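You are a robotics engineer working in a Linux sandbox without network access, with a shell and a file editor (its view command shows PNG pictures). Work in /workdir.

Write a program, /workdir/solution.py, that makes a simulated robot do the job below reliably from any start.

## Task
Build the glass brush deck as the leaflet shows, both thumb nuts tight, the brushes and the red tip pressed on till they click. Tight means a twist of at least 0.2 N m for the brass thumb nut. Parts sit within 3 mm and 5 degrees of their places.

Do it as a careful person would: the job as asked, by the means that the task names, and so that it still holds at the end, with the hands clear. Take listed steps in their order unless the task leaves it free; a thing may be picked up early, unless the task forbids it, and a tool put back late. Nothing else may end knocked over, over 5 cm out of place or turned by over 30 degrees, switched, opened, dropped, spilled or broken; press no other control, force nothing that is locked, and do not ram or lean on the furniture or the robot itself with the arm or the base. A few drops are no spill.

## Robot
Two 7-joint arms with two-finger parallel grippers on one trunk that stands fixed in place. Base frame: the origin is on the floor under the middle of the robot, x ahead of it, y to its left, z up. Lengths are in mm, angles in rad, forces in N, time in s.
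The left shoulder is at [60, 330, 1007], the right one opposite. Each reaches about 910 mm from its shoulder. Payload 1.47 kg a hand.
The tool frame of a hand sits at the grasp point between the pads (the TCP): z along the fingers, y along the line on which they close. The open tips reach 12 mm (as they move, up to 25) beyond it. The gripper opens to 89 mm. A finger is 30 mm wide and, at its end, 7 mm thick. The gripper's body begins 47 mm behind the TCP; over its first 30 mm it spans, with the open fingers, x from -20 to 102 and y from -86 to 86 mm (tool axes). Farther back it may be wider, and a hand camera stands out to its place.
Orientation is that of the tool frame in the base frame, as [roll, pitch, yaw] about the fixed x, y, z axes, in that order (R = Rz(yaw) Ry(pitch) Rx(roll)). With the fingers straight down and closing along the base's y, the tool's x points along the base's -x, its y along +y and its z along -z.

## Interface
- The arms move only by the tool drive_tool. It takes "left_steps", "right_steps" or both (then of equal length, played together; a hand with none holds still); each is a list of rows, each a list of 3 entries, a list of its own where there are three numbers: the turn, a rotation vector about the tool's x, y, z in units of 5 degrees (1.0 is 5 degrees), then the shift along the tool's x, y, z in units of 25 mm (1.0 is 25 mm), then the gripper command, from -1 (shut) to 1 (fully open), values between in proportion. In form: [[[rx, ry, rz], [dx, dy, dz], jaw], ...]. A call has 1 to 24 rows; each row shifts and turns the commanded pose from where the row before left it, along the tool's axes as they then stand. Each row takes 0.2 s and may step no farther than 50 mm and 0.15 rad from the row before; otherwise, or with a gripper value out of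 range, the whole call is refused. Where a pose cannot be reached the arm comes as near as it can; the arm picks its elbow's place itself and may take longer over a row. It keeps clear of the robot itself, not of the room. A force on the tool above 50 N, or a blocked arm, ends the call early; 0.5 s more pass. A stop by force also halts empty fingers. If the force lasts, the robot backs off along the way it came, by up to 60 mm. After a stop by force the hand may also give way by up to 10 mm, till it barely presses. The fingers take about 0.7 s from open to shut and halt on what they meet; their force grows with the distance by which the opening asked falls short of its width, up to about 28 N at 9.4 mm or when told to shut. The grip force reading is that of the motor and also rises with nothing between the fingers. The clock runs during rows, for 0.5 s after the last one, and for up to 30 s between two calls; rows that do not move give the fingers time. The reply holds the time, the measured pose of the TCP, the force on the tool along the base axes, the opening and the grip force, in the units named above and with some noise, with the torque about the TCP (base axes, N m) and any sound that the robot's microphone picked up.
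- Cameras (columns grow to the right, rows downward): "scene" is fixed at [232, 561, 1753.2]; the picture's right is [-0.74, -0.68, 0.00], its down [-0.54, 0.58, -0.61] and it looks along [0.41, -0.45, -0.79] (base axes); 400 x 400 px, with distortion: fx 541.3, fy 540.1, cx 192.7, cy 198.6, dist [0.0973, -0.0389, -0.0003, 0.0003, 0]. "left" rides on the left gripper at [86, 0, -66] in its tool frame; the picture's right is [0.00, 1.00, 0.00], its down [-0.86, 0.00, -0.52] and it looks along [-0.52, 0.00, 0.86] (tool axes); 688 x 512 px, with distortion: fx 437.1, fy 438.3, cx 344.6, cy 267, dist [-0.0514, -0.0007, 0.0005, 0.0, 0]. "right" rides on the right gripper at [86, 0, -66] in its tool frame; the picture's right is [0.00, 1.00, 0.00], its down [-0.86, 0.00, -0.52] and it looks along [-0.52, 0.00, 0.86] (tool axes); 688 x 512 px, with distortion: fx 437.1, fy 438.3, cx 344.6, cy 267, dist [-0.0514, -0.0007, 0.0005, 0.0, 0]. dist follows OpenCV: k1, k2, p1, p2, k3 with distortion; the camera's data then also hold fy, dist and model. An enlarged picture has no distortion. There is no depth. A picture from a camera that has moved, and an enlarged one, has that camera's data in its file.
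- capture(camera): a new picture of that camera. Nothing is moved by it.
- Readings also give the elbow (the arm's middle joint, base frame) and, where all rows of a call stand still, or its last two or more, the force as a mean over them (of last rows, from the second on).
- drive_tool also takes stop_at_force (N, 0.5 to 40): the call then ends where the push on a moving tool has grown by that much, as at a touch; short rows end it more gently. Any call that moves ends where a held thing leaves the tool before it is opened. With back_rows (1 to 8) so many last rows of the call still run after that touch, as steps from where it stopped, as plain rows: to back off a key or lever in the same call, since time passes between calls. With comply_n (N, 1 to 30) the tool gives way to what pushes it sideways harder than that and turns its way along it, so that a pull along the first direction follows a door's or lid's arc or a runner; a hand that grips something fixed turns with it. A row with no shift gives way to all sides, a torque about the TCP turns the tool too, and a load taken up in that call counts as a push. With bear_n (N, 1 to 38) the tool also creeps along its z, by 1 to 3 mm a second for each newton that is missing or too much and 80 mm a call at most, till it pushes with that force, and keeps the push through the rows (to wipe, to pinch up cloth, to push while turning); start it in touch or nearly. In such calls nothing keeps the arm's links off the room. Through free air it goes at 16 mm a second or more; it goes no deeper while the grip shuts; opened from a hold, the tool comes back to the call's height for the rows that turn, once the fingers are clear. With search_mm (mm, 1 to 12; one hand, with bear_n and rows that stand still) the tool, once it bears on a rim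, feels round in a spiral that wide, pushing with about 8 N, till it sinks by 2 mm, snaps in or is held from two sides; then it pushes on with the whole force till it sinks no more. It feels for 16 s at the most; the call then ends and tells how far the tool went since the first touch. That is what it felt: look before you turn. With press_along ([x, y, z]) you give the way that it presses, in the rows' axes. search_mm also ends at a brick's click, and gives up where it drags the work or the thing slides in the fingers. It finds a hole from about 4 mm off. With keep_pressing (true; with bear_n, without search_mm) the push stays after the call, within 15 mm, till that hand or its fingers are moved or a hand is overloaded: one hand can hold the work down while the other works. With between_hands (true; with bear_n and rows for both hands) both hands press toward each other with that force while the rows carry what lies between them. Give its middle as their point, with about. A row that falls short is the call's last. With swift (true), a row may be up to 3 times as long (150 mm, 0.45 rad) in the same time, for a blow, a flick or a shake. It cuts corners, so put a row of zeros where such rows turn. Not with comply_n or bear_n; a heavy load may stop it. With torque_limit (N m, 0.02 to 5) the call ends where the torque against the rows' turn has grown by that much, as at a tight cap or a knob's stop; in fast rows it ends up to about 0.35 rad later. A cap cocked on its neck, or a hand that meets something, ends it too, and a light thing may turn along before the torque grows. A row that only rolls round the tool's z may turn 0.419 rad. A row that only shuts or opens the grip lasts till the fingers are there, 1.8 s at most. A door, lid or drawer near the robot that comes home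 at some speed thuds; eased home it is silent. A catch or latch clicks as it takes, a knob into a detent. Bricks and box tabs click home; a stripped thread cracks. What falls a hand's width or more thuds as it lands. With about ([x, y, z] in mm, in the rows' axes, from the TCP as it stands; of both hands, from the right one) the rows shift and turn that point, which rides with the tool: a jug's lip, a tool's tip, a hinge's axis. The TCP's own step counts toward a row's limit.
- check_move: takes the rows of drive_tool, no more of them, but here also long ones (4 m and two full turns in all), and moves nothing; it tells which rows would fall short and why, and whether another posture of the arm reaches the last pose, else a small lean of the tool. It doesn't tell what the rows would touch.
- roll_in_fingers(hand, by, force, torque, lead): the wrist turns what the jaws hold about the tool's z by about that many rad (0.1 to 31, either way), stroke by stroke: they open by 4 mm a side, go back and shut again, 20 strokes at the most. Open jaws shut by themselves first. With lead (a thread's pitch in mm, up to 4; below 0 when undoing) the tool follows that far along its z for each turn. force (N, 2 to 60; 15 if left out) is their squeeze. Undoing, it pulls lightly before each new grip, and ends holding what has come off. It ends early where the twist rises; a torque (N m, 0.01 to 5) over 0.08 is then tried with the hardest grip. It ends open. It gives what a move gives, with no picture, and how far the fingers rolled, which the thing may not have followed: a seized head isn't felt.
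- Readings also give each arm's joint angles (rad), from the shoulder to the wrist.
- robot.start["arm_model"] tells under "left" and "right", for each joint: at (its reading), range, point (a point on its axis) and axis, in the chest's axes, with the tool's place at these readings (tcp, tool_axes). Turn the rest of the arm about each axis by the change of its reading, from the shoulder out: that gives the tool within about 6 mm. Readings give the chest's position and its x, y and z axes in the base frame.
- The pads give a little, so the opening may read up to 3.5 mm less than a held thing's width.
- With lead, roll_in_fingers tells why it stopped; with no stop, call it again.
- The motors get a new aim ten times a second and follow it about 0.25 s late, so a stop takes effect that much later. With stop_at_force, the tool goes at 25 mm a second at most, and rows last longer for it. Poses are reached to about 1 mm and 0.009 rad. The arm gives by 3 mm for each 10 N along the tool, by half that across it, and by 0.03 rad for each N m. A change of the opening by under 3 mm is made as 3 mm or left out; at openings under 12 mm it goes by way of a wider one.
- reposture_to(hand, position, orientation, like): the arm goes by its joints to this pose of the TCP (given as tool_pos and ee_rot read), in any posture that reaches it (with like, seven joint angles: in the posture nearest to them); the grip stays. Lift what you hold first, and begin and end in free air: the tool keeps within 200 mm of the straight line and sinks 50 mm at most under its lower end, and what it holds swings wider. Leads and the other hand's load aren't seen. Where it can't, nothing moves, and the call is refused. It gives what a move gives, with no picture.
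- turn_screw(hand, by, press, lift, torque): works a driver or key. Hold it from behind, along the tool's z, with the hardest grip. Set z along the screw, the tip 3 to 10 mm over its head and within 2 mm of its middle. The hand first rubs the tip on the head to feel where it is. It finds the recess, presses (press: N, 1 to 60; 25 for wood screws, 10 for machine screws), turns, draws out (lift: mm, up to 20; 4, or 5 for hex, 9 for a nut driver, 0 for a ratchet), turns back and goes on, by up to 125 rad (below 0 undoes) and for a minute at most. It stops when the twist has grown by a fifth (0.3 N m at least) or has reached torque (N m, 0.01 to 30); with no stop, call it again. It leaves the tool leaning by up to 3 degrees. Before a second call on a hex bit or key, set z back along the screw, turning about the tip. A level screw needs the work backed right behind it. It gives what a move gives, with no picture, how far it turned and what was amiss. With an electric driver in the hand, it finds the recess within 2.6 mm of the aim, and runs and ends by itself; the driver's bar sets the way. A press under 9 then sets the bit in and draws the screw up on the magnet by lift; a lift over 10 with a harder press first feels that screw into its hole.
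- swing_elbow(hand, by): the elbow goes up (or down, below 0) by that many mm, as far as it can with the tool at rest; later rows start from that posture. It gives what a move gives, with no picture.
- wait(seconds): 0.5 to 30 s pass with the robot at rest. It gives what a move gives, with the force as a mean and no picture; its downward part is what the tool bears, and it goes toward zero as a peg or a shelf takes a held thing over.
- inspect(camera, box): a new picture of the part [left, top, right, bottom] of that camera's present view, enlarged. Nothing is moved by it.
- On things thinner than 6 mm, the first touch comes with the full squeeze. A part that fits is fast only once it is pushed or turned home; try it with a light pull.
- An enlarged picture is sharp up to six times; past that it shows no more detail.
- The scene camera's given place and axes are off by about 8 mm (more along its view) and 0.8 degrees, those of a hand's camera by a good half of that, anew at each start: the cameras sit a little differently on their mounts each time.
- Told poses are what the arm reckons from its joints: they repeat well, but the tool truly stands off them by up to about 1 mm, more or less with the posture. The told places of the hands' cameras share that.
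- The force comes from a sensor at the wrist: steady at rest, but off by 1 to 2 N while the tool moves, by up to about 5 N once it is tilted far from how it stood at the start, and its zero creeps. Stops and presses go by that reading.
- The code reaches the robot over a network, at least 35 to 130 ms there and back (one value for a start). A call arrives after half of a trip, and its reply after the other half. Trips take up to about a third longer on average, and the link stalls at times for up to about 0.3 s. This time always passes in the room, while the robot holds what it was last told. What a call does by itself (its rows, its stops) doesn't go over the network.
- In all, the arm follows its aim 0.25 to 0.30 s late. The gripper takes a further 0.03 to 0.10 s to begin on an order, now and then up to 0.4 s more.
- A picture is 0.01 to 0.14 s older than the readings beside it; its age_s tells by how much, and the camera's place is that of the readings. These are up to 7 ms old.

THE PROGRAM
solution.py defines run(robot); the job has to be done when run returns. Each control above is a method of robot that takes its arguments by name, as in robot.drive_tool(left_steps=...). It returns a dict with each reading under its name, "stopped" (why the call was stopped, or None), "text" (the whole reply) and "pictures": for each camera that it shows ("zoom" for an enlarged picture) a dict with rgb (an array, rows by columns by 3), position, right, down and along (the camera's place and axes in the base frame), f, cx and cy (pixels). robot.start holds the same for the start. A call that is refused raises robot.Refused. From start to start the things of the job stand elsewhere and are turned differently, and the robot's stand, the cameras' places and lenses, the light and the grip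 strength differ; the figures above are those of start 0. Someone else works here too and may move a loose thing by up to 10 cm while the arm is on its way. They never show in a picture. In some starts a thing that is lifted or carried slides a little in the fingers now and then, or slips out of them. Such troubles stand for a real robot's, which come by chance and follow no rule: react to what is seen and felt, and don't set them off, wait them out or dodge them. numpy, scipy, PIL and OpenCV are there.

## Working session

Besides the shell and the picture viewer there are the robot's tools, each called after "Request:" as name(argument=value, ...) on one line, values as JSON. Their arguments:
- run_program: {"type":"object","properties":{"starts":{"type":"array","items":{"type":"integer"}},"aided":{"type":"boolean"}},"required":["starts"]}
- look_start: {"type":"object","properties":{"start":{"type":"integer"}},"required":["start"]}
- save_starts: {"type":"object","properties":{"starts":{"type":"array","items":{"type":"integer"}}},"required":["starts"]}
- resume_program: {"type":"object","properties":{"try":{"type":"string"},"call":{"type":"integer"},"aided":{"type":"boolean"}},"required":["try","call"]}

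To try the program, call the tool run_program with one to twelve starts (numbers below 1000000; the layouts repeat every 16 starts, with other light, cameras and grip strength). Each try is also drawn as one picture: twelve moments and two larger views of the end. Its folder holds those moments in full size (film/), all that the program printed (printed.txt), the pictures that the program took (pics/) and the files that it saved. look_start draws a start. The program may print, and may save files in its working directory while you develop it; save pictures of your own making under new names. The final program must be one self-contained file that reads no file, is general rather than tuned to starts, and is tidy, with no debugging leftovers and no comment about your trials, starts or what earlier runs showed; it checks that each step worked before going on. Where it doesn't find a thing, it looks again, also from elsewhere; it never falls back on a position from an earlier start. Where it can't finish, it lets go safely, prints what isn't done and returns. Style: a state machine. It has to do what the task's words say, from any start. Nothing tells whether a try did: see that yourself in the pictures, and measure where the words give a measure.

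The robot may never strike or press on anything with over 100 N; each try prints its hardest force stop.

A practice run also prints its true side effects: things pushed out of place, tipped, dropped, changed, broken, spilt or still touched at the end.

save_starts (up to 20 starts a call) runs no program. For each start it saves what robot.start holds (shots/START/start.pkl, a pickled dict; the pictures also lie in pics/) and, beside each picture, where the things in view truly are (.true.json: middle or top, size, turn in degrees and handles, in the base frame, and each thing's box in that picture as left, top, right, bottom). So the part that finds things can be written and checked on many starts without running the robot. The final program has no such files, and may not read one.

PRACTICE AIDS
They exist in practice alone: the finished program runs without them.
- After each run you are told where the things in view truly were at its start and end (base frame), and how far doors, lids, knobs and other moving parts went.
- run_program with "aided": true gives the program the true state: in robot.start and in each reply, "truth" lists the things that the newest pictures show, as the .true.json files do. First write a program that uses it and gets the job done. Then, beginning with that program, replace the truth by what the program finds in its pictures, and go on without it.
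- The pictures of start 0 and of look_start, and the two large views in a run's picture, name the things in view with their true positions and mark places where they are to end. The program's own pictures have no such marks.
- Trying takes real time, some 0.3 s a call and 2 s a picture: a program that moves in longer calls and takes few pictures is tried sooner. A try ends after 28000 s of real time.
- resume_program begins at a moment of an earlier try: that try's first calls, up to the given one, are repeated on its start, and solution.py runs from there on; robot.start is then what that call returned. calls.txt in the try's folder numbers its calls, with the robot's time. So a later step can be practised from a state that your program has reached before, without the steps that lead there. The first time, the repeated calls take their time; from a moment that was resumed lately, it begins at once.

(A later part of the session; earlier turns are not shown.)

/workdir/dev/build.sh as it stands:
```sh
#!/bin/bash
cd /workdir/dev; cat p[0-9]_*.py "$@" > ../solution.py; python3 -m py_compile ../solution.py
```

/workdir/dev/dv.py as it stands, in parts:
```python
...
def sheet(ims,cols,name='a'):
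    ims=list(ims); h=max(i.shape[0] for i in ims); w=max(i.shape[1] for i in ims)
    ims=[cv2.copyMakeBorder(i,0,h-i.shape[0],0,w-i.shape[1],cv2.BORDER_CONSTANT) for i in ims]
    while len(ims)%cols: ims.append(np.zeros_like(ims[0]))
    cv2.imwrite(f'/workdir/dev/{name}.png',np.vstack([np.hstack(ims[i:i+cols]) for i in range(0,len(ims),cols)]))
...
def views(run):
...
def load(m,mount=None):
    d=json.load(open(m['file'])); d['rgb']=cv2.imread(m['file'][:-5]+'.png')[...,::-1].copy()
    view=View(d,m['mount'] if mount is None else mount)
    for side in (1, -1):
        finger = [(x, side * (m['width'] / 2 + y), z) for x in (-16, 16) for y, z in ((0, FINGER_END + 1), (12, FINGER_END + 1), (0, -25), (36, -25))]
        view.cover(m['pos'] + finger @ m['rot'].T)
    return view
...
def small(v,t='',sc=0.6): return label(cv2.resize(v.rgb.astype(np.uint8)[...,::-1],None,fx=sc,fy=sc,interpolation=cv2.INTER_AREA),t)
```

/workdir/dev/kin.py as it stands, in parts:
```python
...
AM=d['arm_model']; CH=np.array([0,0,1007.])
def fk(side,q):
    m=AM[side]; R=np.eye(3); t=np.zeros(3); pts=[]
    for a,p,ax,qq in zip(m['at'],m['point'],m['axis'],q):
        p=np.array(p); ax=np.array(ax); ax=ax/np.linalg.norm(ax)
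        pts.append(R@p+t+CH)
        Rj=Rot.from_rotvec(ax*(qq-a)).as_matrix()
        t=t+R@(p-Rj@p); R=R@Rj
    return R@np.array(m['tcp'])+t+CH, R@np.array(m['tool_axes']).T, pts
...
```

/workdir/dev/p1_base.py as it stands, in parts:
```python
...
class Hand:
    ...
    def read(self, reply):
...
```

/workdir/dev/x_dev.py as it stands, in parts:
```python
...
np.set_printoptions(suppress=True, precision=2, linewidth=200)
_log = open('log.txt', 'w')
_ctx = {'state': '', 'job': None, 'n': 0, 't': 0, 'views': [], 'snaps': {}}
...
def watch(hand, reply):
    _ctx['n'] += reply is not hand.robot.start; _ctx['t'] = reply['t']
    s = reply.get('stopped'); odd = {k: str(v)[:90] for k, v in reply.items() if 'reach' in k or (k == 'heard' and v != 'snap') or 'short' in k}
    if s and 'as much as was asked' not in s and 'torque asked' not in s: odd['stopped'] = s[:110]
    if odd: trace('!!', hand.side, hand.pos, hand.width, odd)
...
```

```bash
cd /workdir/runs; ls 035_start48 | head -20; sed -n 120,126p 035_start48/calls.txt | cut -c1-400; grep -c "out of reach" 03[0-5]*/log.txt | grep -v ":0"; grep -h "out of reach" 03[0-5]*/log.txt | sed 's/{.*arm can.://' | cut -c1-170 | head -40; sed -n 98,130p 035_start48/log.txt | cut -c1-220; cat ../dev/kin.py
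```

```text
calls.txt
film
film.png
log.txt
pics
printed.txt
snaps.pkl
solution.py
views.pkl
120 161.7 s drive_tool
121 162.8 s drive_tool
122 162.9 s capture
123 163.7 s drive_tool
124 165.5 s drive_tool
125 166.7 s drive_tool
126 169.3 s drive_tool
035_start45/log.txt:7
035_start48/log.txt:7
510 #259 [7carry] !! right [665.9  32.9 853.1] 26.90  'row 12 (row 12: the arm is stretched; short by 8.0 mm and 0.0 rad)'}
512 #262 [7carry] !! right [665.7  32.9 853.5] 26.90  'row 1 (row 1: the arm is stretched; short by 16.0 mm and 0.017 rad)'}
514 #265 [7carry] !! right [666.2  33.4 853.3] 26.90  'row 1 (row 1: the arm is stretched; short by 16.0 mm and 0.017 rad)'}
536 #279 [7recover] !! right [646.4  28.7 938.9] 42.90  'row 13 (row 13: the arm is stretched; short by 19.0 mm and 0.035 rad)'}
539 #282 [7recover] !! right [651.   44.8 892.6] 42.90  'row 1 (row 1: the arm is stretched; short by 10.0 mm and 0.0 rad)'}
540 #284 [7recover] !! right [657.   20.9 930.6] 42.90  'row 2 (row 2: the arm is stretched; short by 23.0 mm and 0.017 rad)'}
541 #286 [7recover] !! right [656.9  20.8 933. ] 42.90  'row 1 (row 1: the arm is stretched; short by 22.0 mm and 0.0 rad)'}
164 #123 [2grasp] !! left [577.9 329.5 802.3] 39.90  'row 1 (row 1: joint 1, 3 at its end (1 is at the shoulder); short by 15.0 mm and 0.017 rad'}
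218 #166 [3carry] !! left [755.2 -60.6 862.8] 21.60  'row 19 (row 19: joint 1 at its end (1 is at the shoulder); short by 8.0 mm and 0.017 rad)'}
219 #168 [3insert] !! left [753.3 -64.5 861.5] 21.60  'row 1 (row 1: joint 1 at its end (1 is at the shoulder); short by 14.0 mm and 0.017 rad)'}
220 #169 [3insert] !! left [753.3 -64.7 860.3] 21.60  'row 1 (row 1: joint 1 at its end (1 is at the shoulder); short by 11.0 mm and 0.0 rad)'}
221 #170 [3insert] !! left [753.4 -64.9 859. ] 21.60  'row 1 (row 1: joint 1 at its end (1 is at the shoulder); short by 6.0 mm and 0.0 rad)'}
222 #171 [3insert] !! left [753.2 -65.8 857.3] 21.60  'row 1 (row 1: joint 1 at its end (1 is at the shoulder); short by 6.0 mm and 0.0 rad)'}
223 #172 [3insert] !! left [752.8 -66.  855.7] 21.60  'row 1 (row 1: joint 1 at its end (1 is at the shoulder); short by 4.0 mm and 0.0 rad)'}
282 #208 [3grasp] hover 1.00 [ 0.28 -0.72  0.    0.    0.    0.  ]
286 #211 [3grasp] in hand 1.00 [ 0.37 -0.56  0.    0.    0.    0.  ] 20.40
292 #214 [3carry] in hand 0.97 [ 0.31 -1.03  0.    0.    0.    0.  ] 20.40
292 #214 [3carry] case 0.82 [730.45 -25.06  -0.26   0.     0.     0.  ]
296 #216 [3insert] lower [760.71 -76.15  -0.53 757.99   0.    -0.  ] 758 [0.1 0.8 2.2]
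300 #220 [3release] case 0.92 [730.27 -25.03  -0.26   0.     0.     0.  ]
300 #220 [3release] in place 0.81 [-0.61 -0.32] 1.11 [238.2  237.73 225.71]
303 #222 [4find] survey thumb[ 575. -366.  750.] thumb[ 573. -226.  747.] black[ 732. -251.  749.] red[ 575. -296.  754.] blue[ 653. -296.  749.] blue[ 731. -339.  754.] blue[ 654. -381.  754.] blue[ 652. -210.  753.] de
309 #224 [4find] survey thumb[ 575. -366.  750.] thumb[ 573. -226.  747.] black[ 732. -251.  749.] red[ 575. -296.  754.] blue[ 653. -296.  749.] blue[ 731. -339.  754.] blue[ 654. -381.  754.] blue[ 652. -210.  753.] de
315 #226 [4find] survey thumb[ 575. -366.  750.] thumb[ 573. -226.  747.] black[ 732. -251.  749.] red[ 575. -296.  754.] blue[ 653. -296.  749.] blue[ 731. -339.  754.] blue[ 654. -381.  754.] blue[ 652. -210.  753.] de
321 #228 [4find] survey thumb[ 575. -366.  750.] thumb[ 573. -226.  747.] black[ 732. -251.  749.] red[ 575. -296.  754.] blue[ 653. -296.  749.] blue[ 731. -339.  754.] blue[ 654. -381.  754.] blue[ 652. -210.  753.] de
329 #230 [4find] survey thumb[ 575. -366.  750.] thumb[ 573. -226.  747.] black[ 732. -251.  749.] red[ 575. -296.  754.] blue[ 653. -296.  749.] blue[ 731. -339.  754.] blue[ 654. -381.  754.] blue[ 652. -210.  753.] de
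335 #232 [4find] survey thumb[ 575. -366.  750.] thumb[ 573. -226.  747.] black[ 732. -251.  749.] red[ 575. -296.  754.] blue[ 653. -296.  749.] blue[ 731. -339.  754.] blue[ 654. -381.  754.] blue[ 652. -210.  753.] de
344 #236 [4find] survey thumb[ 575. -366.  750.] thumb[ 573. -226.  747.] blue[ 731. -339.  754.] blue[ 654. -381.  754.] deck[777. 270. 757.] black[ 731. -247.  752.] red[ 573. -299.  746.] blue[ 652. -205.  754.] blue[
350 #238 [4find] survey thumb[ 575. -366.  750.] thumb[ 573. -226.  747.] blue[ 731. -339.  754.] blue[ 654. -381.  754.] deck[777. 270. 757.] red[ 573. -299.  746.] blue[ 652. -205.  754.] blue[ 653. -291.  754.] black[
357 #240 [4find] survey deck[777. 270. 757.] thumb[ 575. -366.  750.] thumb[ 573. -226.  747.] black[ 732. -251.  749.] red[ 575. -296.  754.] blue[ 654. -296.  749.] blue[ 731. -339.  754.] blue[ 654. -381.  754.] blue[
363 #242 [4find] survey deck[777. 270. 757.] thumb[ 575. -366.  750.] thumb[ 573. -226.  747.] blue[ 654. -381.  754.] black[ 733. -250.  746.] red[ 575. -297.  740.] blue[ 734. -340.  751.] blue[ 656. -296.  753.] blue[
370 #244 [4find] survey deck[777. 270. 757.] thumb[ 573. -226.  747.] black[ 733. -250.  746.] red[ 575. -297.  740.] blue[ 656. -210.  754.] thumb[ 573. -366.  745.] blue[ 653. -387.  754.] blue[ 653. -293.  743.] blue[
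375 #246 [4find] survey deck[777. 270. 757.] thumb[ 573. -226.  747.] black[ 733. -250.  746.] red[ 575. -297.  740.] blue[ 656. -210.  754.] thumb[ 573. -366.  745.] blue[ 653. -387.  754.] blue[ 653. -293.  743.] blue[
375 #246 [4find] SETBACK none is to be seen
386 #251 [4recover] case 0.98 [732.26 -24.01  -0.26   0.     0.     0.  ]
386 #251 [4recover] in place 0.13 [-0.19  0.38] 19.93 [141.5  138.42 125.89]
388 #253 [4recover] case 0.96 [732.27 -23.84  -0.26   0.     0.     0.  ]
388 #253 [4recover] in place 0.11 [0.23 0.38] 27.17 [148.88 146.14 134.92]
390 #255 [4recover] case 0.97 [731.9  -24.19  -0.26   0.     0.     0.  ]
394 #257 [4recover] survey deck[777. 270. 757.] thumb[ 573. -226.  747.] black[ 733. -250.  746.] red[ 575. -297.  740.] blue[ 656. -210.  754.] blue[ 653. -387.  754.] blue[ 653. -293.  743.] thumb[ 572. -365.  745.] bl
402 #261 [4find] survey thumb[ 573. -226.  747.] black[ 733. -250.  746.] red[ 575. -297.  740.] blue[ 656. -210.  754.] blue[ 653. -387.  754.] blue[ 653. -293.  743.] thumb[ 572. -365.  745.] blue[ 733. -344.  754.] de
408 #263 [4find] survey thumb[ 573. -226.  747.] black[ 733. -250.  746.] red[ 575. -297.  740.] blue[ 656. -210.  754.] blue[ 653. -387.  754.] blue[ 653. -293.  743.] thumb[ 572. -365.  745.] blue[ 733. -344.  754.] de
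413 #265 [4find] survey thumb[ 573. -226.  747.] black[ 733. -250.  746.] red[ 575. -297.  740.] blue[ 656. -210.  754.] blue[ 653. -387.  754.] blue[ 653. -293.  743.] thumb[ 572. -365.  745.] blue[ 733. -344.  754.] de
420 #267 [4find] survey thumb[ 573. -226.  747.] black[ 733. -250.  746.] red[ 575. -297.  740.] blue[ 656. -210.  754.] blue[ 653. -387.  754.] blue[ 653. -293.  743.] thumb[ 572. -365.  745.] blue[ 733. -344.  754.] de
426 #269 [4find] survey thumb[ 573. -226.  747.] black[ 733. -250.  746.] red[ 575. -297.  740.] blue[ 656. -210.  754.] blue[ 653. -387.  754.] blue[ 653. -293.  743.] thumb[ 572. -365.  745.] blue[ 733. -344.  754.] de
432 #271 [4find] survey thumb[ 573. -226.  747.] black[ 733. -250.  746.] red[ 575. -297.  740.] blue[ 656. -210.  754.] blue[ 653. -387.  754.] blue[ 653. -293.  743.] thumb[ 572. -365.  745.] blue[ 733. -344.  754.] de
442 #275 [4find] survey thumb[ 573. -226.  747.] blue[ 653. -387.  754.] thumb[ 572. -365.  745.] blue[ 733. -344.  754.] deck[777. 270. 757.] black[ 731. -247.  752.] red[ 573. -298.  747.] blue[ 652. -205.  754.] blue[
import numpy as np, pickle
from scipy.spatial.transform import Rotation as Rot
from scipy.optimize import least_squares
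d=pickle.load(open('/workdir/shots/0/start.pkl','rb'))
AM=d['arm_model']; CH=np.array([0,0,1007.])
def fk(side,q):
    m=AM[side]; R=np.eye(3); t=np.zeros(3); pts=[]
    for a,p,ax,qq in zip(m['at'],m['point'],m['axis'],q):
        p=np.array(p); ax=np.array(ax); ax=ax/np.linalg.norm(ax)
        pts.append(R@p+t+CH)
        Rj=Rot.from_rotvec(ax*(qq-a)).as_matrix()
        t=t+R@(p-Rj@p); R=R@Rj
    return R@np.array(m['tcp'])+t+CH, R@np.array(m['tool_axes']).T, pts
def ik(side,p,R,q0,w=0.01):
    rg=np.array(AM[side]['range']); q0=np.array(q0,float)
    def f(q):
        pp,RR,_=fk(side,q)
        return np.r_[(pp-p),200*Rot.from_matrix(R.T@RR).as_rotvec(),w*(q-q0)*np.array([0,0,10,0,0,0,0])]
    s=least_squares(f,np.clip(q0,rg[:,0]+.01,rg[:,1]-.01),bounds=(rg[:,0],rg[:,1]))
    return s.x,np.linalg.norm(s.fun[:6])
if __name__=='__main__':
    def Rz(a): return Rot.from_rotvec([0,0,a]).as_matrix()
    def tool(az,lean): return Rz(az)@np.diag([1.,-1,-1])@Rot.from_rotvec([0,lean,0]).as_matrix()
    print(tool(0,0.5)[:,2])
    for side,sg in (('right',-1),('left',1)):
        for p,lean in [((560,sg*300,950),0),((700,0,800),0),((700,0,800),0.5),((780,-sg*60,800),0.5),((780,-sg*60,950),0.5),((570,sg*300,760),0.5),((570,sg*220,760),0.5)]:
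            p=np.array(p,float); az=np.arctan2(p[1]-sg*330,p[0]-60)
            q,e=ik(side,p,tool(az,lean),[-sg*az,sg*0.6,0,1.3,0,1,0])
            print(side,p,lean,round(az,2),q.round(2),round(e,2),fk(side,q)[2][3].round())
```

```bash
cd /workdir/dev; cat > t17.py <<'E'
from dv import *
ims=[]
for r,ns in (('035_start41',(209,211,213,217)),('035_start48',(113,117,194,199))):
    vs=views(r)
    print([(m['n'],m['state']) for m in vs if ns[0]-2<=m['n']<=ns[-1]+12][:40])
    for n in ns:
        m=min(vs,key=lambda m:abs(m['n']-n)); ims.append(small(load(m),f"{r} {m['n']} {m['state']}",0.55))
sheet(ims,4)
E
python3 t17.py
```

```text
[(207, 'recover'), (209, 'recover'), (211, 'recover'), (213, 'find'), (215, 'find'), (217, 'find'), (219, 'find'), (221, 'find'), (223, 'find'), (227, 'find'), (229, 'find')]
[(111, 'recover'), (113, 'recover'), (115, 'find'), (117, 'find'), (122, 'grasp'), (127, 'recover'), (129, 'recover'), (131, 'recover'), (133, 'recover'), (135, 'find'), (137, 'find'), (139, 'grasp'), (142, 'grasp'), (145, 'carry'), (155, 'release'), (157, 'find'), (159, 'find'), (161, 'grasp'), (164, 'grasp'), (167, 'carry'), (188, 'recover'), (190, 'recover'), (192, 'recover'), (195, 'recover'), (199, 'find'), (201, 'find'), (203, 'find'), (208, 'grasp'), (211, 'grasp')]
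```

View /workdir/dev/a.png

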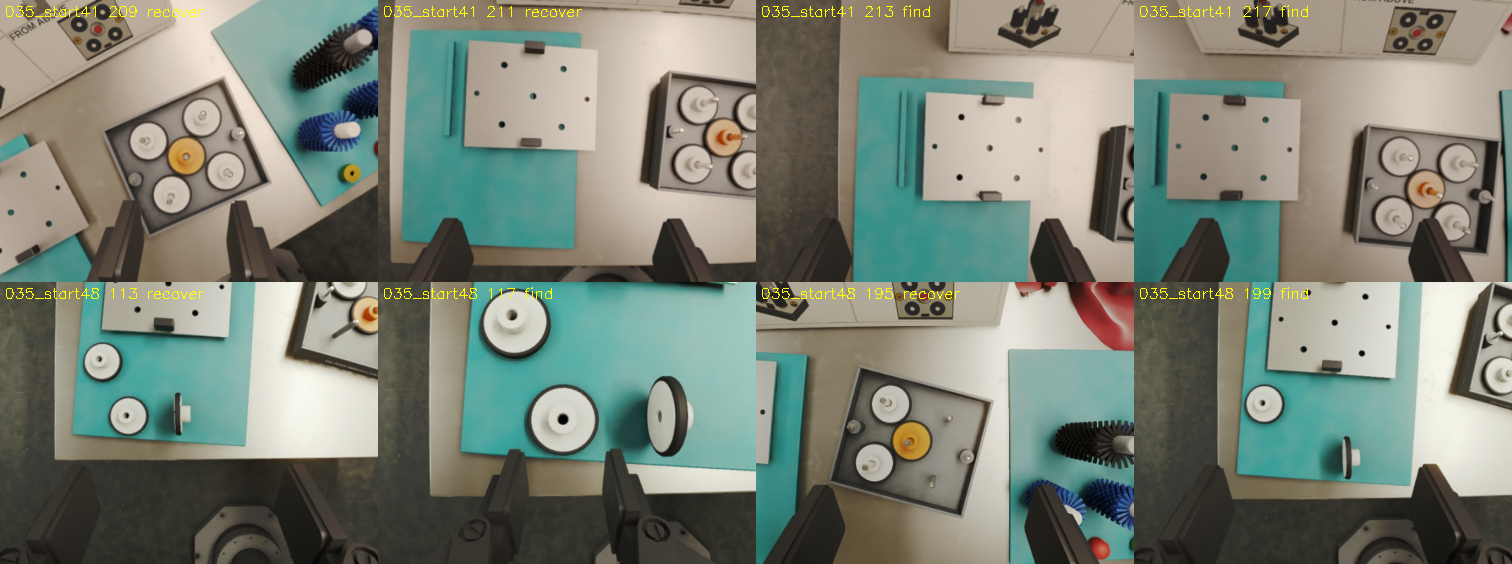

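```bash
cd /workdir/dev; cat > x19.py <<'E'

def run(robot):
    def show(t, r):
        for s in ('left', 'right'):
            print(t, s, r[s + '_tool_pos'], r[s + '_joint angles'], r[s + '_elbow'])
    show('start', robot.start)
    side = 'left' if robot.start['left_tool_pos'][2] < robot.start['right_tool_pos'][2] else 'right'
    for k in range(2):
        r = robot.swing_elbow(hand=side, by=300); show('swing', r); print(r['t'], r.get('stopped'), r['text'][:200])
E
./build.sh x_dev.py x19.py; python3 -c "
from kin import *
for s in AM: print(s,np.round(AM[s]['range'],2).tolist(), np.round(AM[s]['axis'],2).tolist(), np.round(AM[s]['point'],0).tolist(), AM[s]['at'])"
```

```text
left [[-3.05, 3.05], [-2.02, 2.06], [-3.05, 3.05], [-0.05, 3.16], [-3.05, 3.05], [-1.66, 3.11], [-3.05, 3.05]] [[0.0, 0.0, -1.0], [-0.46, 0.89, 0.0], [-0.12, -0.06, -0.99], [-0.66, 0.75, 0.03], [-0.72, -0.64, 0.27], [-0.67, 0.74, 0.0], [-0.0, -0.0, 1.0]] [[60.0, 330.0, 0.0], [60.0, 330.0, 0.0], [94.0, 348.0, 290.0], [133.0, 382.0, 284.0], [396.0, 615.0, 266.0], [396.0, 615.0, 266.0], [452.0, 666.0, 169.0]] [-0.48363, 0.13125, -0.2412, 1.71723, 0.03176, 1.29573, 2.41135]
right [[-3.05, 3.05], [-2.02, 2.06], [-3.05, 3.05], [-0.05, 3.16], [-3.05, 3.05], [-1.66, 3.11], [-3.05, 3.05]] [[0.0, 0.0, 1.0], [-0.98, 0.19, 0.0], [-0.11, -0.56, 0.82], [-0.57, 0.72, 0.41], [0.74, 0.66, -0.12], [-0.66, 0.75, -0.0], [0.0, -0.0, -1.0]] [[60.0, -330.0, 0.0], [60.0, -330.0, 0.0], [28.0, -493.0, 241.0], [71.0, -471.0, 262.0], [353.0, -264.0, 292.0], [353.0, -264.0, 292.0], [410.0, -214.0, 194.0]] [1.37619, -0.60371, -0.80355, 2.14728, -0.42481, 1.45211, -2.41763]
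```

Request:
resume_program(try="035_start48", call=121)

```text
start 48: the program ran to its end; ended at 165 s after 2 calls; force stops 0; side effects: none; picture: runs/036_start48/film.png
truly, at the start (base frame, mm): brush deck case middle [731.0, -24.0, 774.0], turned -105.0 degrees; orange drive wheel middle [659.0, 280.0, 758.0], turned -94.0 degrees; white drive wheel middle [666.0, 369.0, 758.0], turned -94.0 degrees; white drive wheel middle [653.0, 191.0, 758.0], turned -94.0 degrees; white drive wheel middle [586.0, 330.0, 758.0], turned -94.0 degrees; white drive wheel middle [579.0, 242.0, 758.0], turned -94.0 degrees; deck plate middle [779.0, 271.0, 767.0], turned -94.0 degrees; tall black glass brush middle [732.0, -250.0, 814.0], turned -90.0 degrees; short blue glass brush middle [652.0, -208.0, 799.0], turned -90.0 degrees; short blue glass brush middle [653.0, -296.0, 799.0], turned -90.0 degrees; short blue glass brush middle [653.0, -384.0, 799.0], turned -90.0 degrees; short blue glass brush middle [733.0, -340.0, 799.0], turned -90.0 degrees; red brush tip middle [573.0, -296.0, 760.0], turned -90.0 degrees; brass thumb nut middle [572.0, -226.0, 756.0], turned -90.0 degrees; brass thumb nut middle [573.0, -366.0, 756.0], turned -90.0 degrees
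truly, at the end (base frame, mm): brush deck case middle [731.0, -24.0, 774.0], turned -105.0 degrees; orange drive wheel middle [732.0, -24.0, 768.0], turned -118.0 degrees; white drive wheel middle [666.0, 369.0, 758.0], turned -94.0 degrees; white drive wheel middle [783.0, 5.0, 768.0], turned -105.0 degrees; white drive wheel middle [586.0, 330.0, 758.0], turned -94.0 degrees; white drive wheel middle [587.0, 251.0, 776.0], turned 1.0 degrees; deck plate middle [779.0, 271.0, 767.0], turned -94.0 degrees; tall black glass brush middle [732.0, -250.0, 814.0], turned -90.0 degrees; short blue glass brush middle [652.0, -208.0, 799.0], turned -90.0 degrees; short blue glass brush middle [653.0, -296.0, 799.0], turned -90.0 degrees; short blue glass brush middle [653.0, -384.0, 799.0], turned -90.0 degrees; short blue glass brush middle [733.0, -340.0, 799.0], turned -90.0 degrees; red brush tip middle [573.0, -296.0, 760.0], turned -90.0 degrees; brass thumb nut middle [572.0, -226.0, 756.0], turned -90.0 degrees; brass thumb nut middle [573.0, -366.0, 756.0], turned -90.0 degrees; drive wheel board middle [709.0, 276.0, 748.0], turned -94.0 degrees
start left [577.8, 329.4, 802.5] [3.075, -0.305, -3.072, 2.501, 0.033, -0.213, -0.04] [198.1, 334.9, 1271.0]
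start right [520.1, -330.0, 1020.0] [-0.003, -0.408, 0.003, 2.505, -0.002, 0.499, 0.0] [-8.1, -329.9, 1297.1]
swing left [577.9, 329.4, 802.5] [3.075, -0.305, -3.072, 2.501, 0.033, -0.213, -0.04] [198.1, 334.9, 1271.0]
swing right [520.1, -329.9, 1020.0] [-0.003, -0.408, 0.003, 2.505, -0.002, 0.499, 0.0] [-8.1, -329.9, 1297.1]
163.7 None t: 163.7
left_tool_pos: [577.9, 329.4, 802.5]
left_ee_rot: [3.129, -0.55, 0.002]
left_ft_force: [0.4, 0.3, -0.1]
left_moment: [-0.06, 0.03, -0.02]
left_gripper_width: 39.9
left_gripper_force: 0.0
left
swing left [577.9, 329.4, 802.5] [3.075, -0.305, -3.072, 2.501, 0.033, -0.213, -0.04] [198.1, 334.9, 1271.0]
swing right [520.1, -329.9, 1020.0] [-0.003, -0.408, 0.003, 2.505, -0.002, 0.499, 0.0] [-8.1, -329.9, 1297.1]
164.6 None t: 164.6
left_tool_pos: [577.9, 329.4, 802.5]
left_ee_rot: [3.129, -0.55, 0.002]
left_ft_force: [0.4, 0.4, -0.1]
left_moment: [-0.06, 0.03, -0.02]
left_gripper_width: 39.9
left_gripper_force: 0.0
left
```

Request:
resume_program(try="035_start45", call=259)

```text
start 45: the program ran to its end; ended at 512 s after 2 calls; force stops 0; side effects: gb nut1 is still touched; picture: runs/037_start45/film.png
truly, at the start (base frame, mm): brush deck case middle [706.0, -7.0, 774.0], turned -73.0 degrees; orange drive wheel middle [675.0, 292.0, 758.0], turned -93.0 degrees; white drive wheel middle [680.0, 381.0, 758.0], turned -93.0 degrees; white drive wheel middle [670.0, 203.0, 758.0], turned -93.0 degrees; white drive wheel middle [601.0, 341.0, 758.0], turned -93.0 degrees; white drive wheel middle [596.0, 252.0, 758.0], turned -93.0 degrees; deck plate middle [795.0, 285.0, 767.0], turned -93.0 degrees; tall black glass brush middle [734.0, -271.0, 814.0], turned -90.0 degrees; short blue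 glass brush middle [654.0, -228.0, 799.0], turned -90.0 degrees; short blue glass brush middle [654.0, -316.0, 799.0], turned -90.0 degrees; short blue glass brush middle [655.0, -404.0, 799.0], turned -90.0 degrees; short blue glass brush middle [734.0, -361.0, 799.0], turned -90.0 degrees; red brush tip middle [574.0, -317.0, 760.0], turned -90.0 degrees; brass thumb nut middle [574.0, -247.0, 756.0], turned -90.0 degrees; brass thumb nut middle [575.0, -387.0, 756.0], turned -90.0 degrees
truly, at the end (base frame, mm): brush deck case middle [706.0, -7.0, 774.0], turned -73.0 degrees; orange drive wheel middle [706.0, -7.0, 768.0], turned -118.0 degrees; white drive wheel middle [678.0, -59.0, 768.0], turned -132.0 degrees; white drive wheel middle [734.0, 45.0, 768.0], turned -104.0 degrees; white drive wheel middle [759.0, -35.0, 768.0], turned -122.0 degrees; deck plate middle [706.0, -6.0, 789.0], turned -73.0 degrees; tall black glass brush middle [734.0, -271.0, 814.0], turned -90.0 degrees; short blue glass brush middle [654.0, -228.0, 799.0], turned -90.0 degrees; short blue glass brush middle [654.0, -316.0, 799.0], turned -90.0 degrees; short blue glass brush middle [655.0, -404.0, 799.0], turned -90.0 degrees; short blue glass brush middle [734.0, -361.0, 799.0], turned -90.0 degrees; red brush tip middle [574.0, -317.0, 760.0], turned -90.0 degrees; brass thumb nut middle [728.0, -82.0, 789.0], turned -107.0 degrees; brass thumb nut middle [671.0, 36.0, 829.0], turned -53.0 degrees; drive wheel board middle [725.0, 289.0, 748.0], turned -93.0 degrees; brush deck leaflet middle [1005.0, 75.0, 873.0], turned -90.0 degrees
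start left [519.5, 330.2, 1019.7] [-0.003, -0.41, 0.003, 2.51, 0.0, 0.496, 0.005] [-9.1, 330.1, 1297.0]
start right [666.0, 32.8, 853.3] [0.674, 1.302, -0.927, 0.435, -2.147, -1.035, 2.915] [313.9, -181.0, 1054.1]
swing left [519.6, 330.1, 1019.8] [-0.002, -0.41, 0.003, 2.508, 0.0, 0.497, 0.005] [-9.1, 330.1, 1297.0]
swing right [665.7, 32.6, 852.9] [0.691, 1.283, -0.916, 0.485, -2.152, -1.019, 2.892] [310.0, -177.2, 1059.0]
510.8 None t: 510.8
left_tool_pos: [519.6, 330.1, 1019.8]
left_ee_rot: [3.142, -0.546, 0.003]
left_ft_force: [0.0, -1.3, 0.2]
left_moment: [0.17, 0.01, 0.1]
left_gripper_width: 43.5
left_gripper_force: 0.1
left_
swing left [519.6, 330.1, 1019.8] [-0.002, -0.41, 0.003, 2.508, 0.0, 0.497, 0.005] [-9.1, 330.1, 1297.0]
swing right [665.8, 32.5, 853.1] [0.691, 1.283, -0.916, 0.485, -2.152, -1.019, 2.892] [310.0, -177.2, 1059.0]
511.7 None t: 511.7
left_tool_pos: [519.6, 330.1, 1019.8]
left_ee_rot: [3.142, -0.546, 0.003]
left_ft_force: [0.0, -1.4, 0.3]
left_moment: [0.17, 0.03, 0.1]
left_gripper_width: 43.5
left_gripper_force: 0.0
left_
```

```bash
cd /workdir/dev; python3 - <<'E'
from kin import *
np.set_printoptions(suppress=True,precision=2)
p,R,pts=fk('right',[0.674, 1.302, -0.927, 0.435, -2.147, -1.035, 2.915]); print(p,R,np.array(pts),sep='\n')
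E
sed -n 72,104p ../runs/035_start45/log.txt | cut -c1-200; cat > t18.py <<'E'
from dv import *
for m in views('035_start45'):
    if 240<m['n']<300: print(m['n'],m['state'],m['side'],m['pos'],np.arctan2(m['rot'][0,1],-m['rot'][1,1]).round(2),m['rot'][:,2],m['held'],m['source'])
E
python3 t18.py
```

```text
[665.57  32.74 853.08]
[[ 0.74  0.5   0.45]
 [ 0.43 -0.87  0.26]
 [ 0.52  0.   -0.86]]
[[  60.   -330.   1007.  ]
 [  60.   -330.   1007.  ]
 [ 280.72 -153.72 1084.82]
 [ 313.46 -181.33 1054.37]
 [ 618.23  -13.73 1102.65]
 [ 618.23  -13.73 1102.65]
 [ 598.41   -5.8   981.31]]
248 #187 [6grasp] hover 0.94 [ 0.04 -0.27  0.    0.    0.    0.  ]
251 #190 [6grasp] in hand 0.97 [ 0.25 -0.4   0.    0.    0.    0.  ] 26.40
256 #194 [6carry] in hand 0.88 [-0.57  0.05  0.    0.    0.    0.  ] 26.40
256 #194 [6carry] case 0.64 [707.02  -5.78   0.3    0.     0.     0.  ]
259 #196 [6insert] lower [729.69 -82.05   0.35 787.66   0.     0.01] 788 [-0.9 -0.6  1. ]
263 #200 [6release] case 0.63 [707.63  -7.79   0.3    0.     0.     0.  ]
263 #200 [6release] in place 0.96 [-0.18  0.2 ] -1.09 [230.95 213.49  67.37]
264 #202 [6tighten] case 0.67 [707.66  -7.81   0.3    0.     0.     0.  ]
264 #202 [6tighten] nut 0.96 [-0.02  0.2 ]
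477 #239 [6tighten] tight 0.01 14 [727.2 -81.9 809.4]
491 #245 [6tighten] case 0.64 [707.42  -8.17   0.29   0.     0.     0.  ]
491 #245 [6tighten] in place 1.00 [-0.22  0.21] -7.44 [232.23 215.84  67.87]
498 #251 [7find]   spot thumb nut 1.00 [ 576.03 -387.31    0.    748.59    0.      0.  ] [255.8  255.82 236.05]
498 #251 [7find] picked 0.97 [ 575.9  -387.24    0.    747.51    0.      0.  ]
500 #253 [7grasp] hover 1.00 [ 0.19 -0.25  0.    0.    0.    0.  ]
503 #256 [7grasp] in hand 1.00 [ 0.33 -0.31  0.    0.    0.    0.  ] 26.90
510 #259 [7carry] !! right [665.9  32.9 853.1] 26.90 {'right hand out of reach, approached as far as the arm can': 'row 12 (row 12: the arm is stretched; short by 8.0 mm and 0.0 rad)'}
510 #260 [7carry] in hand 0.67 [ 0.05 -0.76  0.    0.    0.    0.  ] 26.90
510 #260 [7carry] case 0.59 [707.49  -7.63   0.29   0.     0.     0.  ]
512 #262 [7carry] !! right [665.7  32.9 853.5] 26.90 {'right hand out of reach, approached as far as the arm can': 'row 1 (row 1: the arm is stretched; short by 16.0 mm and 0.017 rad)'}
512 #263 [7carry] in hand 0.78 [-0.52  0.36  0.    0.    0.    0.  ] 26.90
512 #263 [7carry] case 0.58 [707.49  -7.45   0.29   0.     0.     0.  ]
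514 #265 [7carry] !! right [666.2  33.4 853.3] 26.90 {'right hand out of reach, approached as far as the arm can': 'row 1 (row 1: the arm is stretched; short by 16.0 mm and 0.017 rad)'}
514 #266 [7carry] in hand 0.76 [ 0.34 -0.1   0.    0.    0.    0.  ] 26.90
514 #266 [7carry] case 0.56 [707.79  -7.57   0.29   0.     0.     0.  ]
514 #266 [7carry] SETBACK the case does not stay put
528 #275 [7recover] lower [ 576.16 -387.17   -0.11  748.18   -0.      0.  ] 748.00 [-0.8  0.5  1. ]
536 #279 [7recover] !! right [646.4  28.7 938.9] 42.90 {'right hand out of reach, approached as far as the arm can': 'row 13 (row 13: the arm is stretched; short by 19.0 mm and 0.035 rad)'}
538 #281 [7recover] case 0.66 [707.4   -8.01   0.29   0.     0.     0.  ]
538 #281 [7recover] in place 0.38 [0.51 1.02] -7.24 [229.88 230.17 221.29]
539 #282 [7recover] !! right [651.   44.8 892.6] 42.90 {'right hand out of reach, approached as far as the arm can': 'row 1 (row 1: the arm is stretched; short by 10.0 mm and 0.0 rad)'}
539 #283 [7recover] case 0.57 [707.54  -7.76   0.29   0.     0.     0.  ]
539 #283 [7recover] in place 0.38 [0.34 1.  ] -9.48 [249.48 247.98 241.62]
245 tighten right [693.3 -95.  872. ] 0.36 [ 0.49  0.18 -0.85] None [ 575.47 -247.07    0.16  748.      0.      0.  ]
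249 find right [ 545.2 -322.9  833.7] -0.11 [ 0.52 -0.06 -0.86] None [ 575.47 -247.07    0.16  748.      0.      0.  ]
251 find right [ 537.6 -382.2  834.4] -0.1 [ 0.52 -0.06 -0.86] None [ 575.47 -247.07    0.16  748.      0.      0.  ]
253 grasp right [ 569.2 -386.2  798.2] -0.11 [ 0.52 -0.06 -0.86] None [ 575.9  -387.24   -0.11  748.      0.      0.  ]
256 grasp right [ 567.9 -385.9  779.6] -0.11 [ 0.51 -0.06 -0.86] [ 575.9  -387.24   -0.11  748.      0.      0.  ] [ 575.9  -387.24   -0.11  748.      0.      0.  ]
260 carry right [665.9  32.9 853.1] 0.53 [ 0.45  0.26 -0.86] [673.68  36.47   0.53 821.52  -0.    -0.  ] [ 575.9  -387.24   -0.11  748.      0.      0.  ]
263 carry right [665.7  32.9 853.5] 0.53 [ 0.45  0.26 -0.86] [673.53  35.72   0.53 821.92  -0.    -0.  ] [ 575.9  -387.24   -0.11  748.      0.      0.  ]
266 carry right [666.2  33.4 853.3] 0.53 [ 0.45  0.26 -0.85] [673.52  36.62   0.53 821.73  -0.    -0.  ] [ 575.9  -387.24   -0.11  748.      0.      0.  ]
281 recover right [653.   45.7 872.1] 0.56 [ 0.44  0.28 -0.86] None [ 575.9  -387.24   -0.11  748.      0.      0.  ]
283 recover right [651.   44.8 892.6] 0.56 [ 0.44  0.28 -0.85] None [ 575.9  -387.24   -0.11  748.      0.      0.  ]
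285 recover right [657.   20.9 930.6] 0.53 [ 0.45  0.26 -0.85] None [ 575.9  -387.24   -0.11  748.      0.      0.  ]
289 recover left [627.7  32.6 997.5] 0.01 [ 0.52  0.   -0.85] None [ 575.9  -387.24   -0.11  748.      0.      0.  ]
293 find right [ 591.  -480.   996.7] 0.0 [ 0.52 -0.   -0.85] None [ 575.9  -387.24   -0.11  748.      0.      0.  ]
295 find right [ 543.  -322.5  830.5] -0.11 [ 0.52 -0.05 -0.85] None [ 575.9  -387.24   -0.11  748.      0.      0.  ]
297 find right [ 537.6 -381.5  831. ] -0.11 [ 0.52 -0.06 -0.85] None [ 575.9  -387.24   -0.11  748.      0.      0.  ]
```

```bash
cd /workdir/dev; python3 - <<'E'
s=open('x_dev.py').read()
s=s.replace("""    s = reply.get('stopped'); odd""","""    _jlog.write(f"{_ctx['n']} {_ctx['job'].done if _ctx['job'] else 0} {_ctx['state'] or '-'} {hand.side} " + ' '.join(f'{v:.0f}' for v in hand.pos) + f" {np.arctan2(hand.rot[0, 1], -hand.rot[1, 1]):.2f} " + ' '.join(f'{v:.2f}' for v in reply[hand.side + '_joint angles']) + '\\n'); _jlog.flush()
    s = reply.get('stopped'); odd""")
s=s.replace("_log = open('log.txt', 'w')","_log, _jlog = open('log.txt', 'w'), open('joints.txt', 'w')")
open('x_dev.py','w').write(s)
E
./build.sh x_dev.py
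```

```text
(no output)
```

Request:
run_program(starts=[45])

```text
start 45: the program ran to its end; ended at 987 s after 461 calls; force stops 0; side effects: none; picture: runs/038_start45/film.png
truly, at the start (base frame, mm): brush deck case middle [706.0, -7.0, 774.0], turned -73.0 degrees; orange drive wheel middle [675.0, 292.0, 758.0], turned -93.0 degrees; white drive wheel middle [680.0, 381.0, 758.0], turned -93.0 degrees; white drive wheel middle [670.0, 203.0, 758.0], turned -93.0 degrees; white drive wheel middle [601.0, 341.0, 758.0], turned -93.0 degrees; white drive wheel middle [596.0, 252.0, 758.0], turned -93.0 degrees; deck plate middle [795.0, 285.0, 767.0], turned -93.0 degrees; tall black glass brush middle [734.0, -271.0, 814.0], turned -90.0 degrees; short blue glass brush middle [654.0, -228.0, 799.0], turned -90.0 degrees; short blue glass brush middle [654.0, -316.0, 799.0], turned -90.0 degrees; short blue glass brush middle [655.0, -404.0, 799.0], turned -90.0 degrees; short blue glass brush middle [734.0, -361.0, 799.0], turned -90.0 degrees; red brush tip middle [574.0, -317.0, 760.0], turned -90.0 degrees; brass thumb nut middle [574.0, -247.0, 756.0], turned -90.0 degrees; brass thumb nut middle [575.0, -387.0, 756.0], turned -90.0 degrees
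truly, at the end (base frame, mm): brush deck case middle [704.0, -9.0, 774.0], turned -74.0 degrees; orange drive wheel middle [704.0, -9.0, 768.0], turned -119.0 degrees; white drive wheel middle [675.0, -61.0, 768.0], turned -131.0 degrees; white drive wheel middle [733.0, 43.0, 768.0], turned -105.0 degrees; white drive wheel middle [652.0, 20.0, 768.0], turned -114.0 degrees; deck plate middle [705.0, -9.0, 789.0], turned -74.0 degrees; tall black glass brush middle [704.0, -9.0, 849.0], turned -69.0 degrees; short blue glass brush middle [733.0, 43.0, 834.0], turned -71.0 degrees; short blue glass brush middle [652.0, 20.0, 834.0], turned -61.0 degrees; short blue glass brush middle [675.0, -61.0, 834.0], turned -59.0 degrees; short blue glass brush middle [756.0, -38.0, 834.0], turned -34.0 degrees; red brush tip middle [704.0, -9.0, 915.0], turned -65.0 degrees; brass thumb nut middle [725.0, -84.0, 789.0], turned -112.0 degrees; brass thumb nut middle [682.0, 66.0, 789.0], turned -86.0 degrees; brush board middle [709.0, -316.0, 754.0], turned -90.0 degrees; drive wheel board middle [725.0, 289.0, 748.0], turned -93.0 degrees
```

```bash
cd /workdir/runs/038_start45; awk '{k=$2" "$3" "$4; q3=$11; q5=$13; if (k!=p || (q3>0.6||q3<-0.6||q5>0.9||q5<-0.9)) print; p=k}' joints.txt | awk 'NR%1==0' | grep -v "tighten\|prepare" | cut -c1-90 | head -130
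```

```text
0 0 - left 451 668 997 3.14 -0.67 0.14 -0.05 1.79 0.01 1.22 2.42
0 0 - right 342 -614 1021 -3.14 -0.30 -0.29 -0.43 2.16 -0.13 1.25 2.46
48 0 find right 591 -290 1005 -0.00 -0.01 -0.14 0.10 2.30 -0.07 0.43 0.14
50 0 find left 638 355 840 -0.06 -0.09 0.33 0.10 2.26 0.41 0.01 -0.47
54 0 grasp left 668 294 803 -0.06 0.13 0.50 -0.02 2.14 0.35 -0.05 -0.30
60 0 carry left 667 294 861 -0.06 0.24 0.36 -0.15 2.15 0.30 0.09 -0.24
63 0 insert left 699 -4 851 -0.48 0.58 0.69 -0.11 1.64 0.20 0.28 -0.14
68 0 release left 699 -5 795 -0.48 0.56 0.80 -0.08 1.63 0.21 0.17 -0.15
72 1 find left 671 12 853 -0.48 0.58 0.59 -0.10 1.80 0.19 0.21 -0.14
78 1 grasp left 662 205 803 -0.20 0.28 0.51 -0.03 2.12 0.31 -0.04 -0.26
87 1 carry left 662 207 862 -0.20 0.41 0.38 -0.18 2.12 0.33 0.11 -0.26
90 1 insert left 726 50 852 -0.40 0.53 0.69 -0.14 1.62 0.24 0.29 -0.17
96 1 release left 727 49 799 -0.40 0.50 0.80 -0.10 1.62 0.25 0.19 -0.18
100 2 find left 564 319 840 -0.15 -0.43 0.17 0.53 2.52 0.54 -0.09 -0.63
104 2 grasp left 588 254 802 -0.14 0.10 0.34 0.13 2.42 0.43 -0.18 -0.38
109 2 carry left 587 254 861 -0.14 0.41 0.17 -0.21 2.44 0.36 -0.00 -0.29
112 2 insert left 647 25 851 -0.48 0.64 0.52 -0.15 1.93 0.29 0.16 -0.22
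117 2 release left 647 25 797 -0.48 0.58 0.64 -0.07 1.92 0.32 0.05 -0.26
121 3 find left 559 400 841 0.02 -0.52 0.17 0.47 2.51 0.63 -0.07 -0.69
125 3 grasp left 593 342 803 0.02 -0.07 0.34 0.14 2.42 0.47 -0.18 -0.42
130 3 carry left 593 343 861 0.02 0.35 0.17 -0.30 2.42 0.50 0.01 -0.40
133 3 insert left 752 -32 852 -0.48 0.61 0.90 -0.18 1.27 0.27 0.45 -0.15
136 3 release left 751 -31 796 -0.48 0.59 0.99 -0.15 1.27 0.28 0.35 -0.17
140 4 find left 723 -16 853 -0.48 0.64 0.78 -0.19 1.49 0.30 0.35 -0.20
146 4 grasp left 673 381 803 0.08 0.07 0.52 -0.07 2.09 0.59 -0.02 -0.50
152 4 carry left 672 381 862 0.08 0.22 0.39 -0.27 2.11 0.50 0.12 -0.39
155 4 insert left 672 -54 852 -0.56 0.72 0.70 -0.17 1.63 0.29 0.28 -0.20
159 4 release left 672 -55 798 -0.56 0.69 0.80 -0.12 1.62 0.31 0.18 -0.22
163 5 find left 755 349 897 -0.05 0.18 0.54 -0.23 1.74 0.42 0.34 -0.39
167 5 grasp left 721 290 814 -0.05 0.24 0.61 -0.14 1.91 0.44 0.09 -0.34
172 5 carry left 721 291 856 -0.05 0.29 0.52 -0.22 1.91 0.39 0.19 -0.28
173 5 carry left 638 -30 858 0.31 1.34 0.87 -0.88 1.61 0.26 0.60 0.89
175 5 insert left 637 -29 847 0.31 1.33 0.88 -0.87 1.62 0.27 0.58 0.90
176 5 insert left 637 -30 841 0.31 1.33 0.89 -0.86 1.62 0.27 0.57 0.90
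177 5 insert left 637 -30 841 0.31 1.33 0.89 -0.85 1.62 0.26 0.57 0.90
178 5 insert left 634 -28 813 0.29 1.35 0.94 -0.85 1.67 0.27 0.47 0.92
179 5 release left 634 -28 813 0.29 1.35 0.94 -0.85 1.67 0.27 0.47 0.92
180 5 release left 634 -28 873 0.29 1.38 0.83 -0.91 1.66 0.22 0.57 0.91
183 6 find left 670 12 1006 -0.47 0.79 0.39 -0.36 1.67 0.24 0.57 -0.14
185 6 find right 527 -193 831 0.16 -0.11 0.17 0.23 2.43 -1.43 0.01 1.38
187 6 find right 537 -253 831 0.16 -0.23 0.17 0.18 2.46 -1.36 -0.09 1.16
189 6 grasp right 568 -248 799 0.16 -0.17 0.36 0.15 2.24 -1.77 -0.06 1.57
191 6 grasp right 568 -248 779 0.16 -0.27 0.43 0.27 2.19 -2.00 -0.00 1.78
192 6 grasp right 568 -249 780 0.16 -0.27 0.43 0.26 2.19 -1.99 -0.01 1.77
194 6 carry right 568 -249 853 0.16 -0.49 0.18 0.51 2.44 -0.89 0.00 0.72
198 6 insert right 722 -82 833 0.36 -0.10 0.76 0.50 1.66 -0.85 0.34 0.58
202 6 release right 720 -86 818 0.37 -0.05 0.76 0.42 1.69 -0.87 0.24 0.61
250 7 find right 691 -97 940 0.35 0.15 0.40 0.21 1.83 -0.18 0.38 0.12
252 7 find right 545 -322 834 -0.11 -0.07 0.15 -0.08 2.46 -1.34 -0.03 1.31
254 7 find right 536 -382 834 -0.11 -0.25 0.15 -0.06 2.50 -1.23 -0.12 1.05
256 7 grasp right 569 -386 798 -0.11 0.27 0.40 -0.60 2.35 -1.25 -0.30 1.19
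258 7 grasp right 569 -386 780 -0.11 0.37 0.49 -0.69 2.37 -1.09 -0.39 1.09
259 7 grasp right 569 -386 780 -0.11 0.37 0.49 -0.69 2.37 -1.09 -0.39 1.09
261 7 carry right 569 -387 854 -0.11 -0.68 0.16 0.44 2.46 -0.82 -0.01 0.67
263 7 carry right 679 61 853 0.56 0.07 0.84 0.62 1.52 -0.89 0.46 0.56
265 7 insert right 679 63 833 0.56 0.09 0.87 0.58 1.51 -0.92 0.43 0.58
266 7 insert right 679 63 833 0.56 0.09 0.87 0.58 1.51 -0.92 0.43 0.58
267 7 insert right 679 63 819 0.56 0.10 0.89 0.56 1.51 -0.93 0.40 0.60
268 7 release right 679 63 819 0.56 0.10 0.89 0.56 1.51 -0.93 0.40 0.60
269 7 release right 679 63 879 0.56 0.06 0.80 0.64 1.51 -0.83 0.50 0.51
270 7 release right 652 45 872 0.56 0.01 0.71 0.63 1.68 -0.86 0.41 0.57
317 8 find left 647 80 1005 -0.40 0.75 0.22 -0.37 1.89 0.15 0.50 -0.10
319 8 find right 690 -214 950 0.09 0.07 0.28 0.12 1.96 -0.22 0.37 0.27
323 8 grasp right 733 -272 914 0.09 -0.04 0.44 0.13 1.84 -0.13 0.32 0.09
331 8 carry right 732 -272 967 0.09 -0.05 0.37 0.15 1.79 -0.10 0.45 0.07
334 8 insert right 702 -12 959 0.46 0.26 0.52 0.24 1.60 -0.23 0.49 0.15
337 8 click right 700 -11 931 0.46 0.27 0.54 0.21 1.66 -0.26 0.38 0.17
343 9 find right 536 -257 846 0.03 0.36 0.09 -0.35 2.54 -0.96 -0.06 0.97
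347 9 grasp right 569 -318 805 0.02 0.13 0.29 -0.23 2.49 -0.59 -0.21 0.52
352 9 carry right 568 -318 962 0.02 -0.61 -0.18 0.65 2.44 0.31 0.31 -0.23
353 9 carry right 567 -316 962 0.02 -0.61 -0.18 0.65 2.44 0.31 0.31 -0.22
354 9 carry right 578 -192 964 0.26 -0.51 -0.09 0.78 2.35 0.20 0.31 -0.15
355 9 carry right 699 -13 963 0.46 -0.07 0.60 0.66 1.57 -0.59 0.58 0.36
357 9 insert right 698 -12 953 0.46 -0.07 0.61 0.65 1.58 -0.60 0.56 0.37
358 9 insert right 700 -13 952 0.46 -0.07 0.61 0.65 1.58 -0.60 0.56 0.37
359 9 insert right 699 -12 939 0.46 -0.05 0.62 0.63 1.59 -0.62 0.53 0.38
360 9 click right 698 -12 937 0.46 -0.05 0.61 0.61 1.62 -0.64 0.48 0.41
361 9 click right 699 -12 938 0.46 -0.05 0.62 0.62 1.60 -0.62 0.52 0.39
362 9 click right 699 -12 938 0.46 -0.05 0.62 0.62 1.60 -0.62 0.53 0.39
363 9 click right 700 -12 938 0.46 -0.05 0.62 0.62 1.59 -0.62 0.53 0.38
364 9 click right 700 -12 999 0.46 -0.07 0.56 0.68 1.52 -0.53 0.66 0.31
365 10 find right 606 -178 924 0.17 -0.34 0.13 0.60 2.26 -0.43 0.26 0.46
367 10 find right 616 -237 924 0.17 -0.48 0.12 0.64 2.29 -0.23 0.22 0.17
369 10 grasp right 652 -230 883 0.17 -0.35 0.33 0.48 2.15 -0.56 0.19 0.42
374 10 carry right 652 -230 938 0.17 -0.46 0.23 0.63 2.12 -0.35 0.31 0.26
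379 10 insert right 731 41 928 0.50 0.14 0.81 0.54 1.28 -0.59 0.64 0.33
382 10 click right 731 40 901 0.50 0.12 0.84 0.54 1.33 -0.66 0.55 0.38
388 11 find right 733 41 973 0.50 0.13 0.79 0.59 1.20 -0.57 0.75 0.28
394 11 grasp right 652 -317 884 0.03 -0.41 0.29 0.39 2.19 -0.46 0.15 0.35
399 11 carry right 653 -316 938 0.03 -0.52 0.18 0.53 2.17 -0.27 0.28 0.19
400 11 carry right 635 -12 937 0.51 -0.08 0.42 0.62 1.88 -0.54 0.40 0.36
403 11 insert right 650 19 927 0.54 0.02 0.53 0.58 1.76 -0.58 0.43 0.39
408 11 click right 649 18 900 0.54 0.04 0.56 0.54 1.79 -0.67 0.35 0.46
413 11 click right 651 19 960 0.53 -0.02 0.49 0.64 1.72 -0.54 0.50 0.35
414 12 find right 696 -298 924 -0.04 -0.35 0.34 0.41 1.98 -0.49 0.34 0.47
418 12 grasp right 732 -362 883 -0.04 -0.39 0.52 0.36 1.84 -0.48 0.29 0.34
423 12 carry right 732 -361 938 -0.04 -0.47 0.44 0.46 1.81 -0.41 0.41 0.28
424 12 carry right 754 -42 936 0.93 -0.18 0.89 0.81 1.26 -0.42 0.74 -0.42
426 12 insert right 754 -41 928 0.93 -0.18 0.90 0.81 1.27 -0.42 0.73 -0.42
427 12 insert right 754 -40 928 0.93 -0.18 0.90 0.81 1.27 -0.42 0.73 -0.42
428 12 insert right 755 -40 928 0.93 -0.18 0.90 0.81 1.26 -0.42 0.73 -0.42
429 12 insert right 755 -40 900 0.93 -0.17 0.93 0.78 1.29 -0.43 0.67 -0.42
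430 12 click right 754 -41 900 0.94 -0.19 0.93 0.79 1.32 -0.43 0.64 -0.43
431 12 click right 754 -40 899 0.94 -0.20 0.93 0.79 1.34 -0.43 0.61 -0.43
432 12 click right 755 -40 899 0.94 -0.18 0.93 0.78 1.30 -0.43 0.67 -0.43
433 12 click right 755 -40 899 0.94 -0.17 0.94 0.78 1.28 -0.42 0.68 -0.43
434 12 click right 756 -40 900 0.94 -0.17 0.94 0.78 1.27 -0.42 0.69 -0.44
435 12 click right 756 -39 960 0.94 -0.16 0.88 0.81 1.19 -0.38 0.81 -0.44
436 13 find right 622 -338 926 -0.12 -0.48 0.10 0.45 2.28 -0.36 0.25 0.40
440 13 grasp right 652 -405 884 -0.13 -0.53 0.30 0.37 2.17 -0.44 0.16 0.34
449 13 carry right 652 -404 937 -0.13 -0.62 0.20 0.50 2.14 -0.27 0.29 0.20
452 13 insert right 672 -63 928 0.41 -0.12 0.47 0.57 1.84 -0.55 0.41 0.38
455 13 click right 671 -62 901 0.41 -0.06 0.50 0.49 1.87 -0.62 0.31 0.45
460 14 finish right 672 -62 1005 0.41 -0.16 0.37 0.65 1.75 -0.40 0.56 0.27
```

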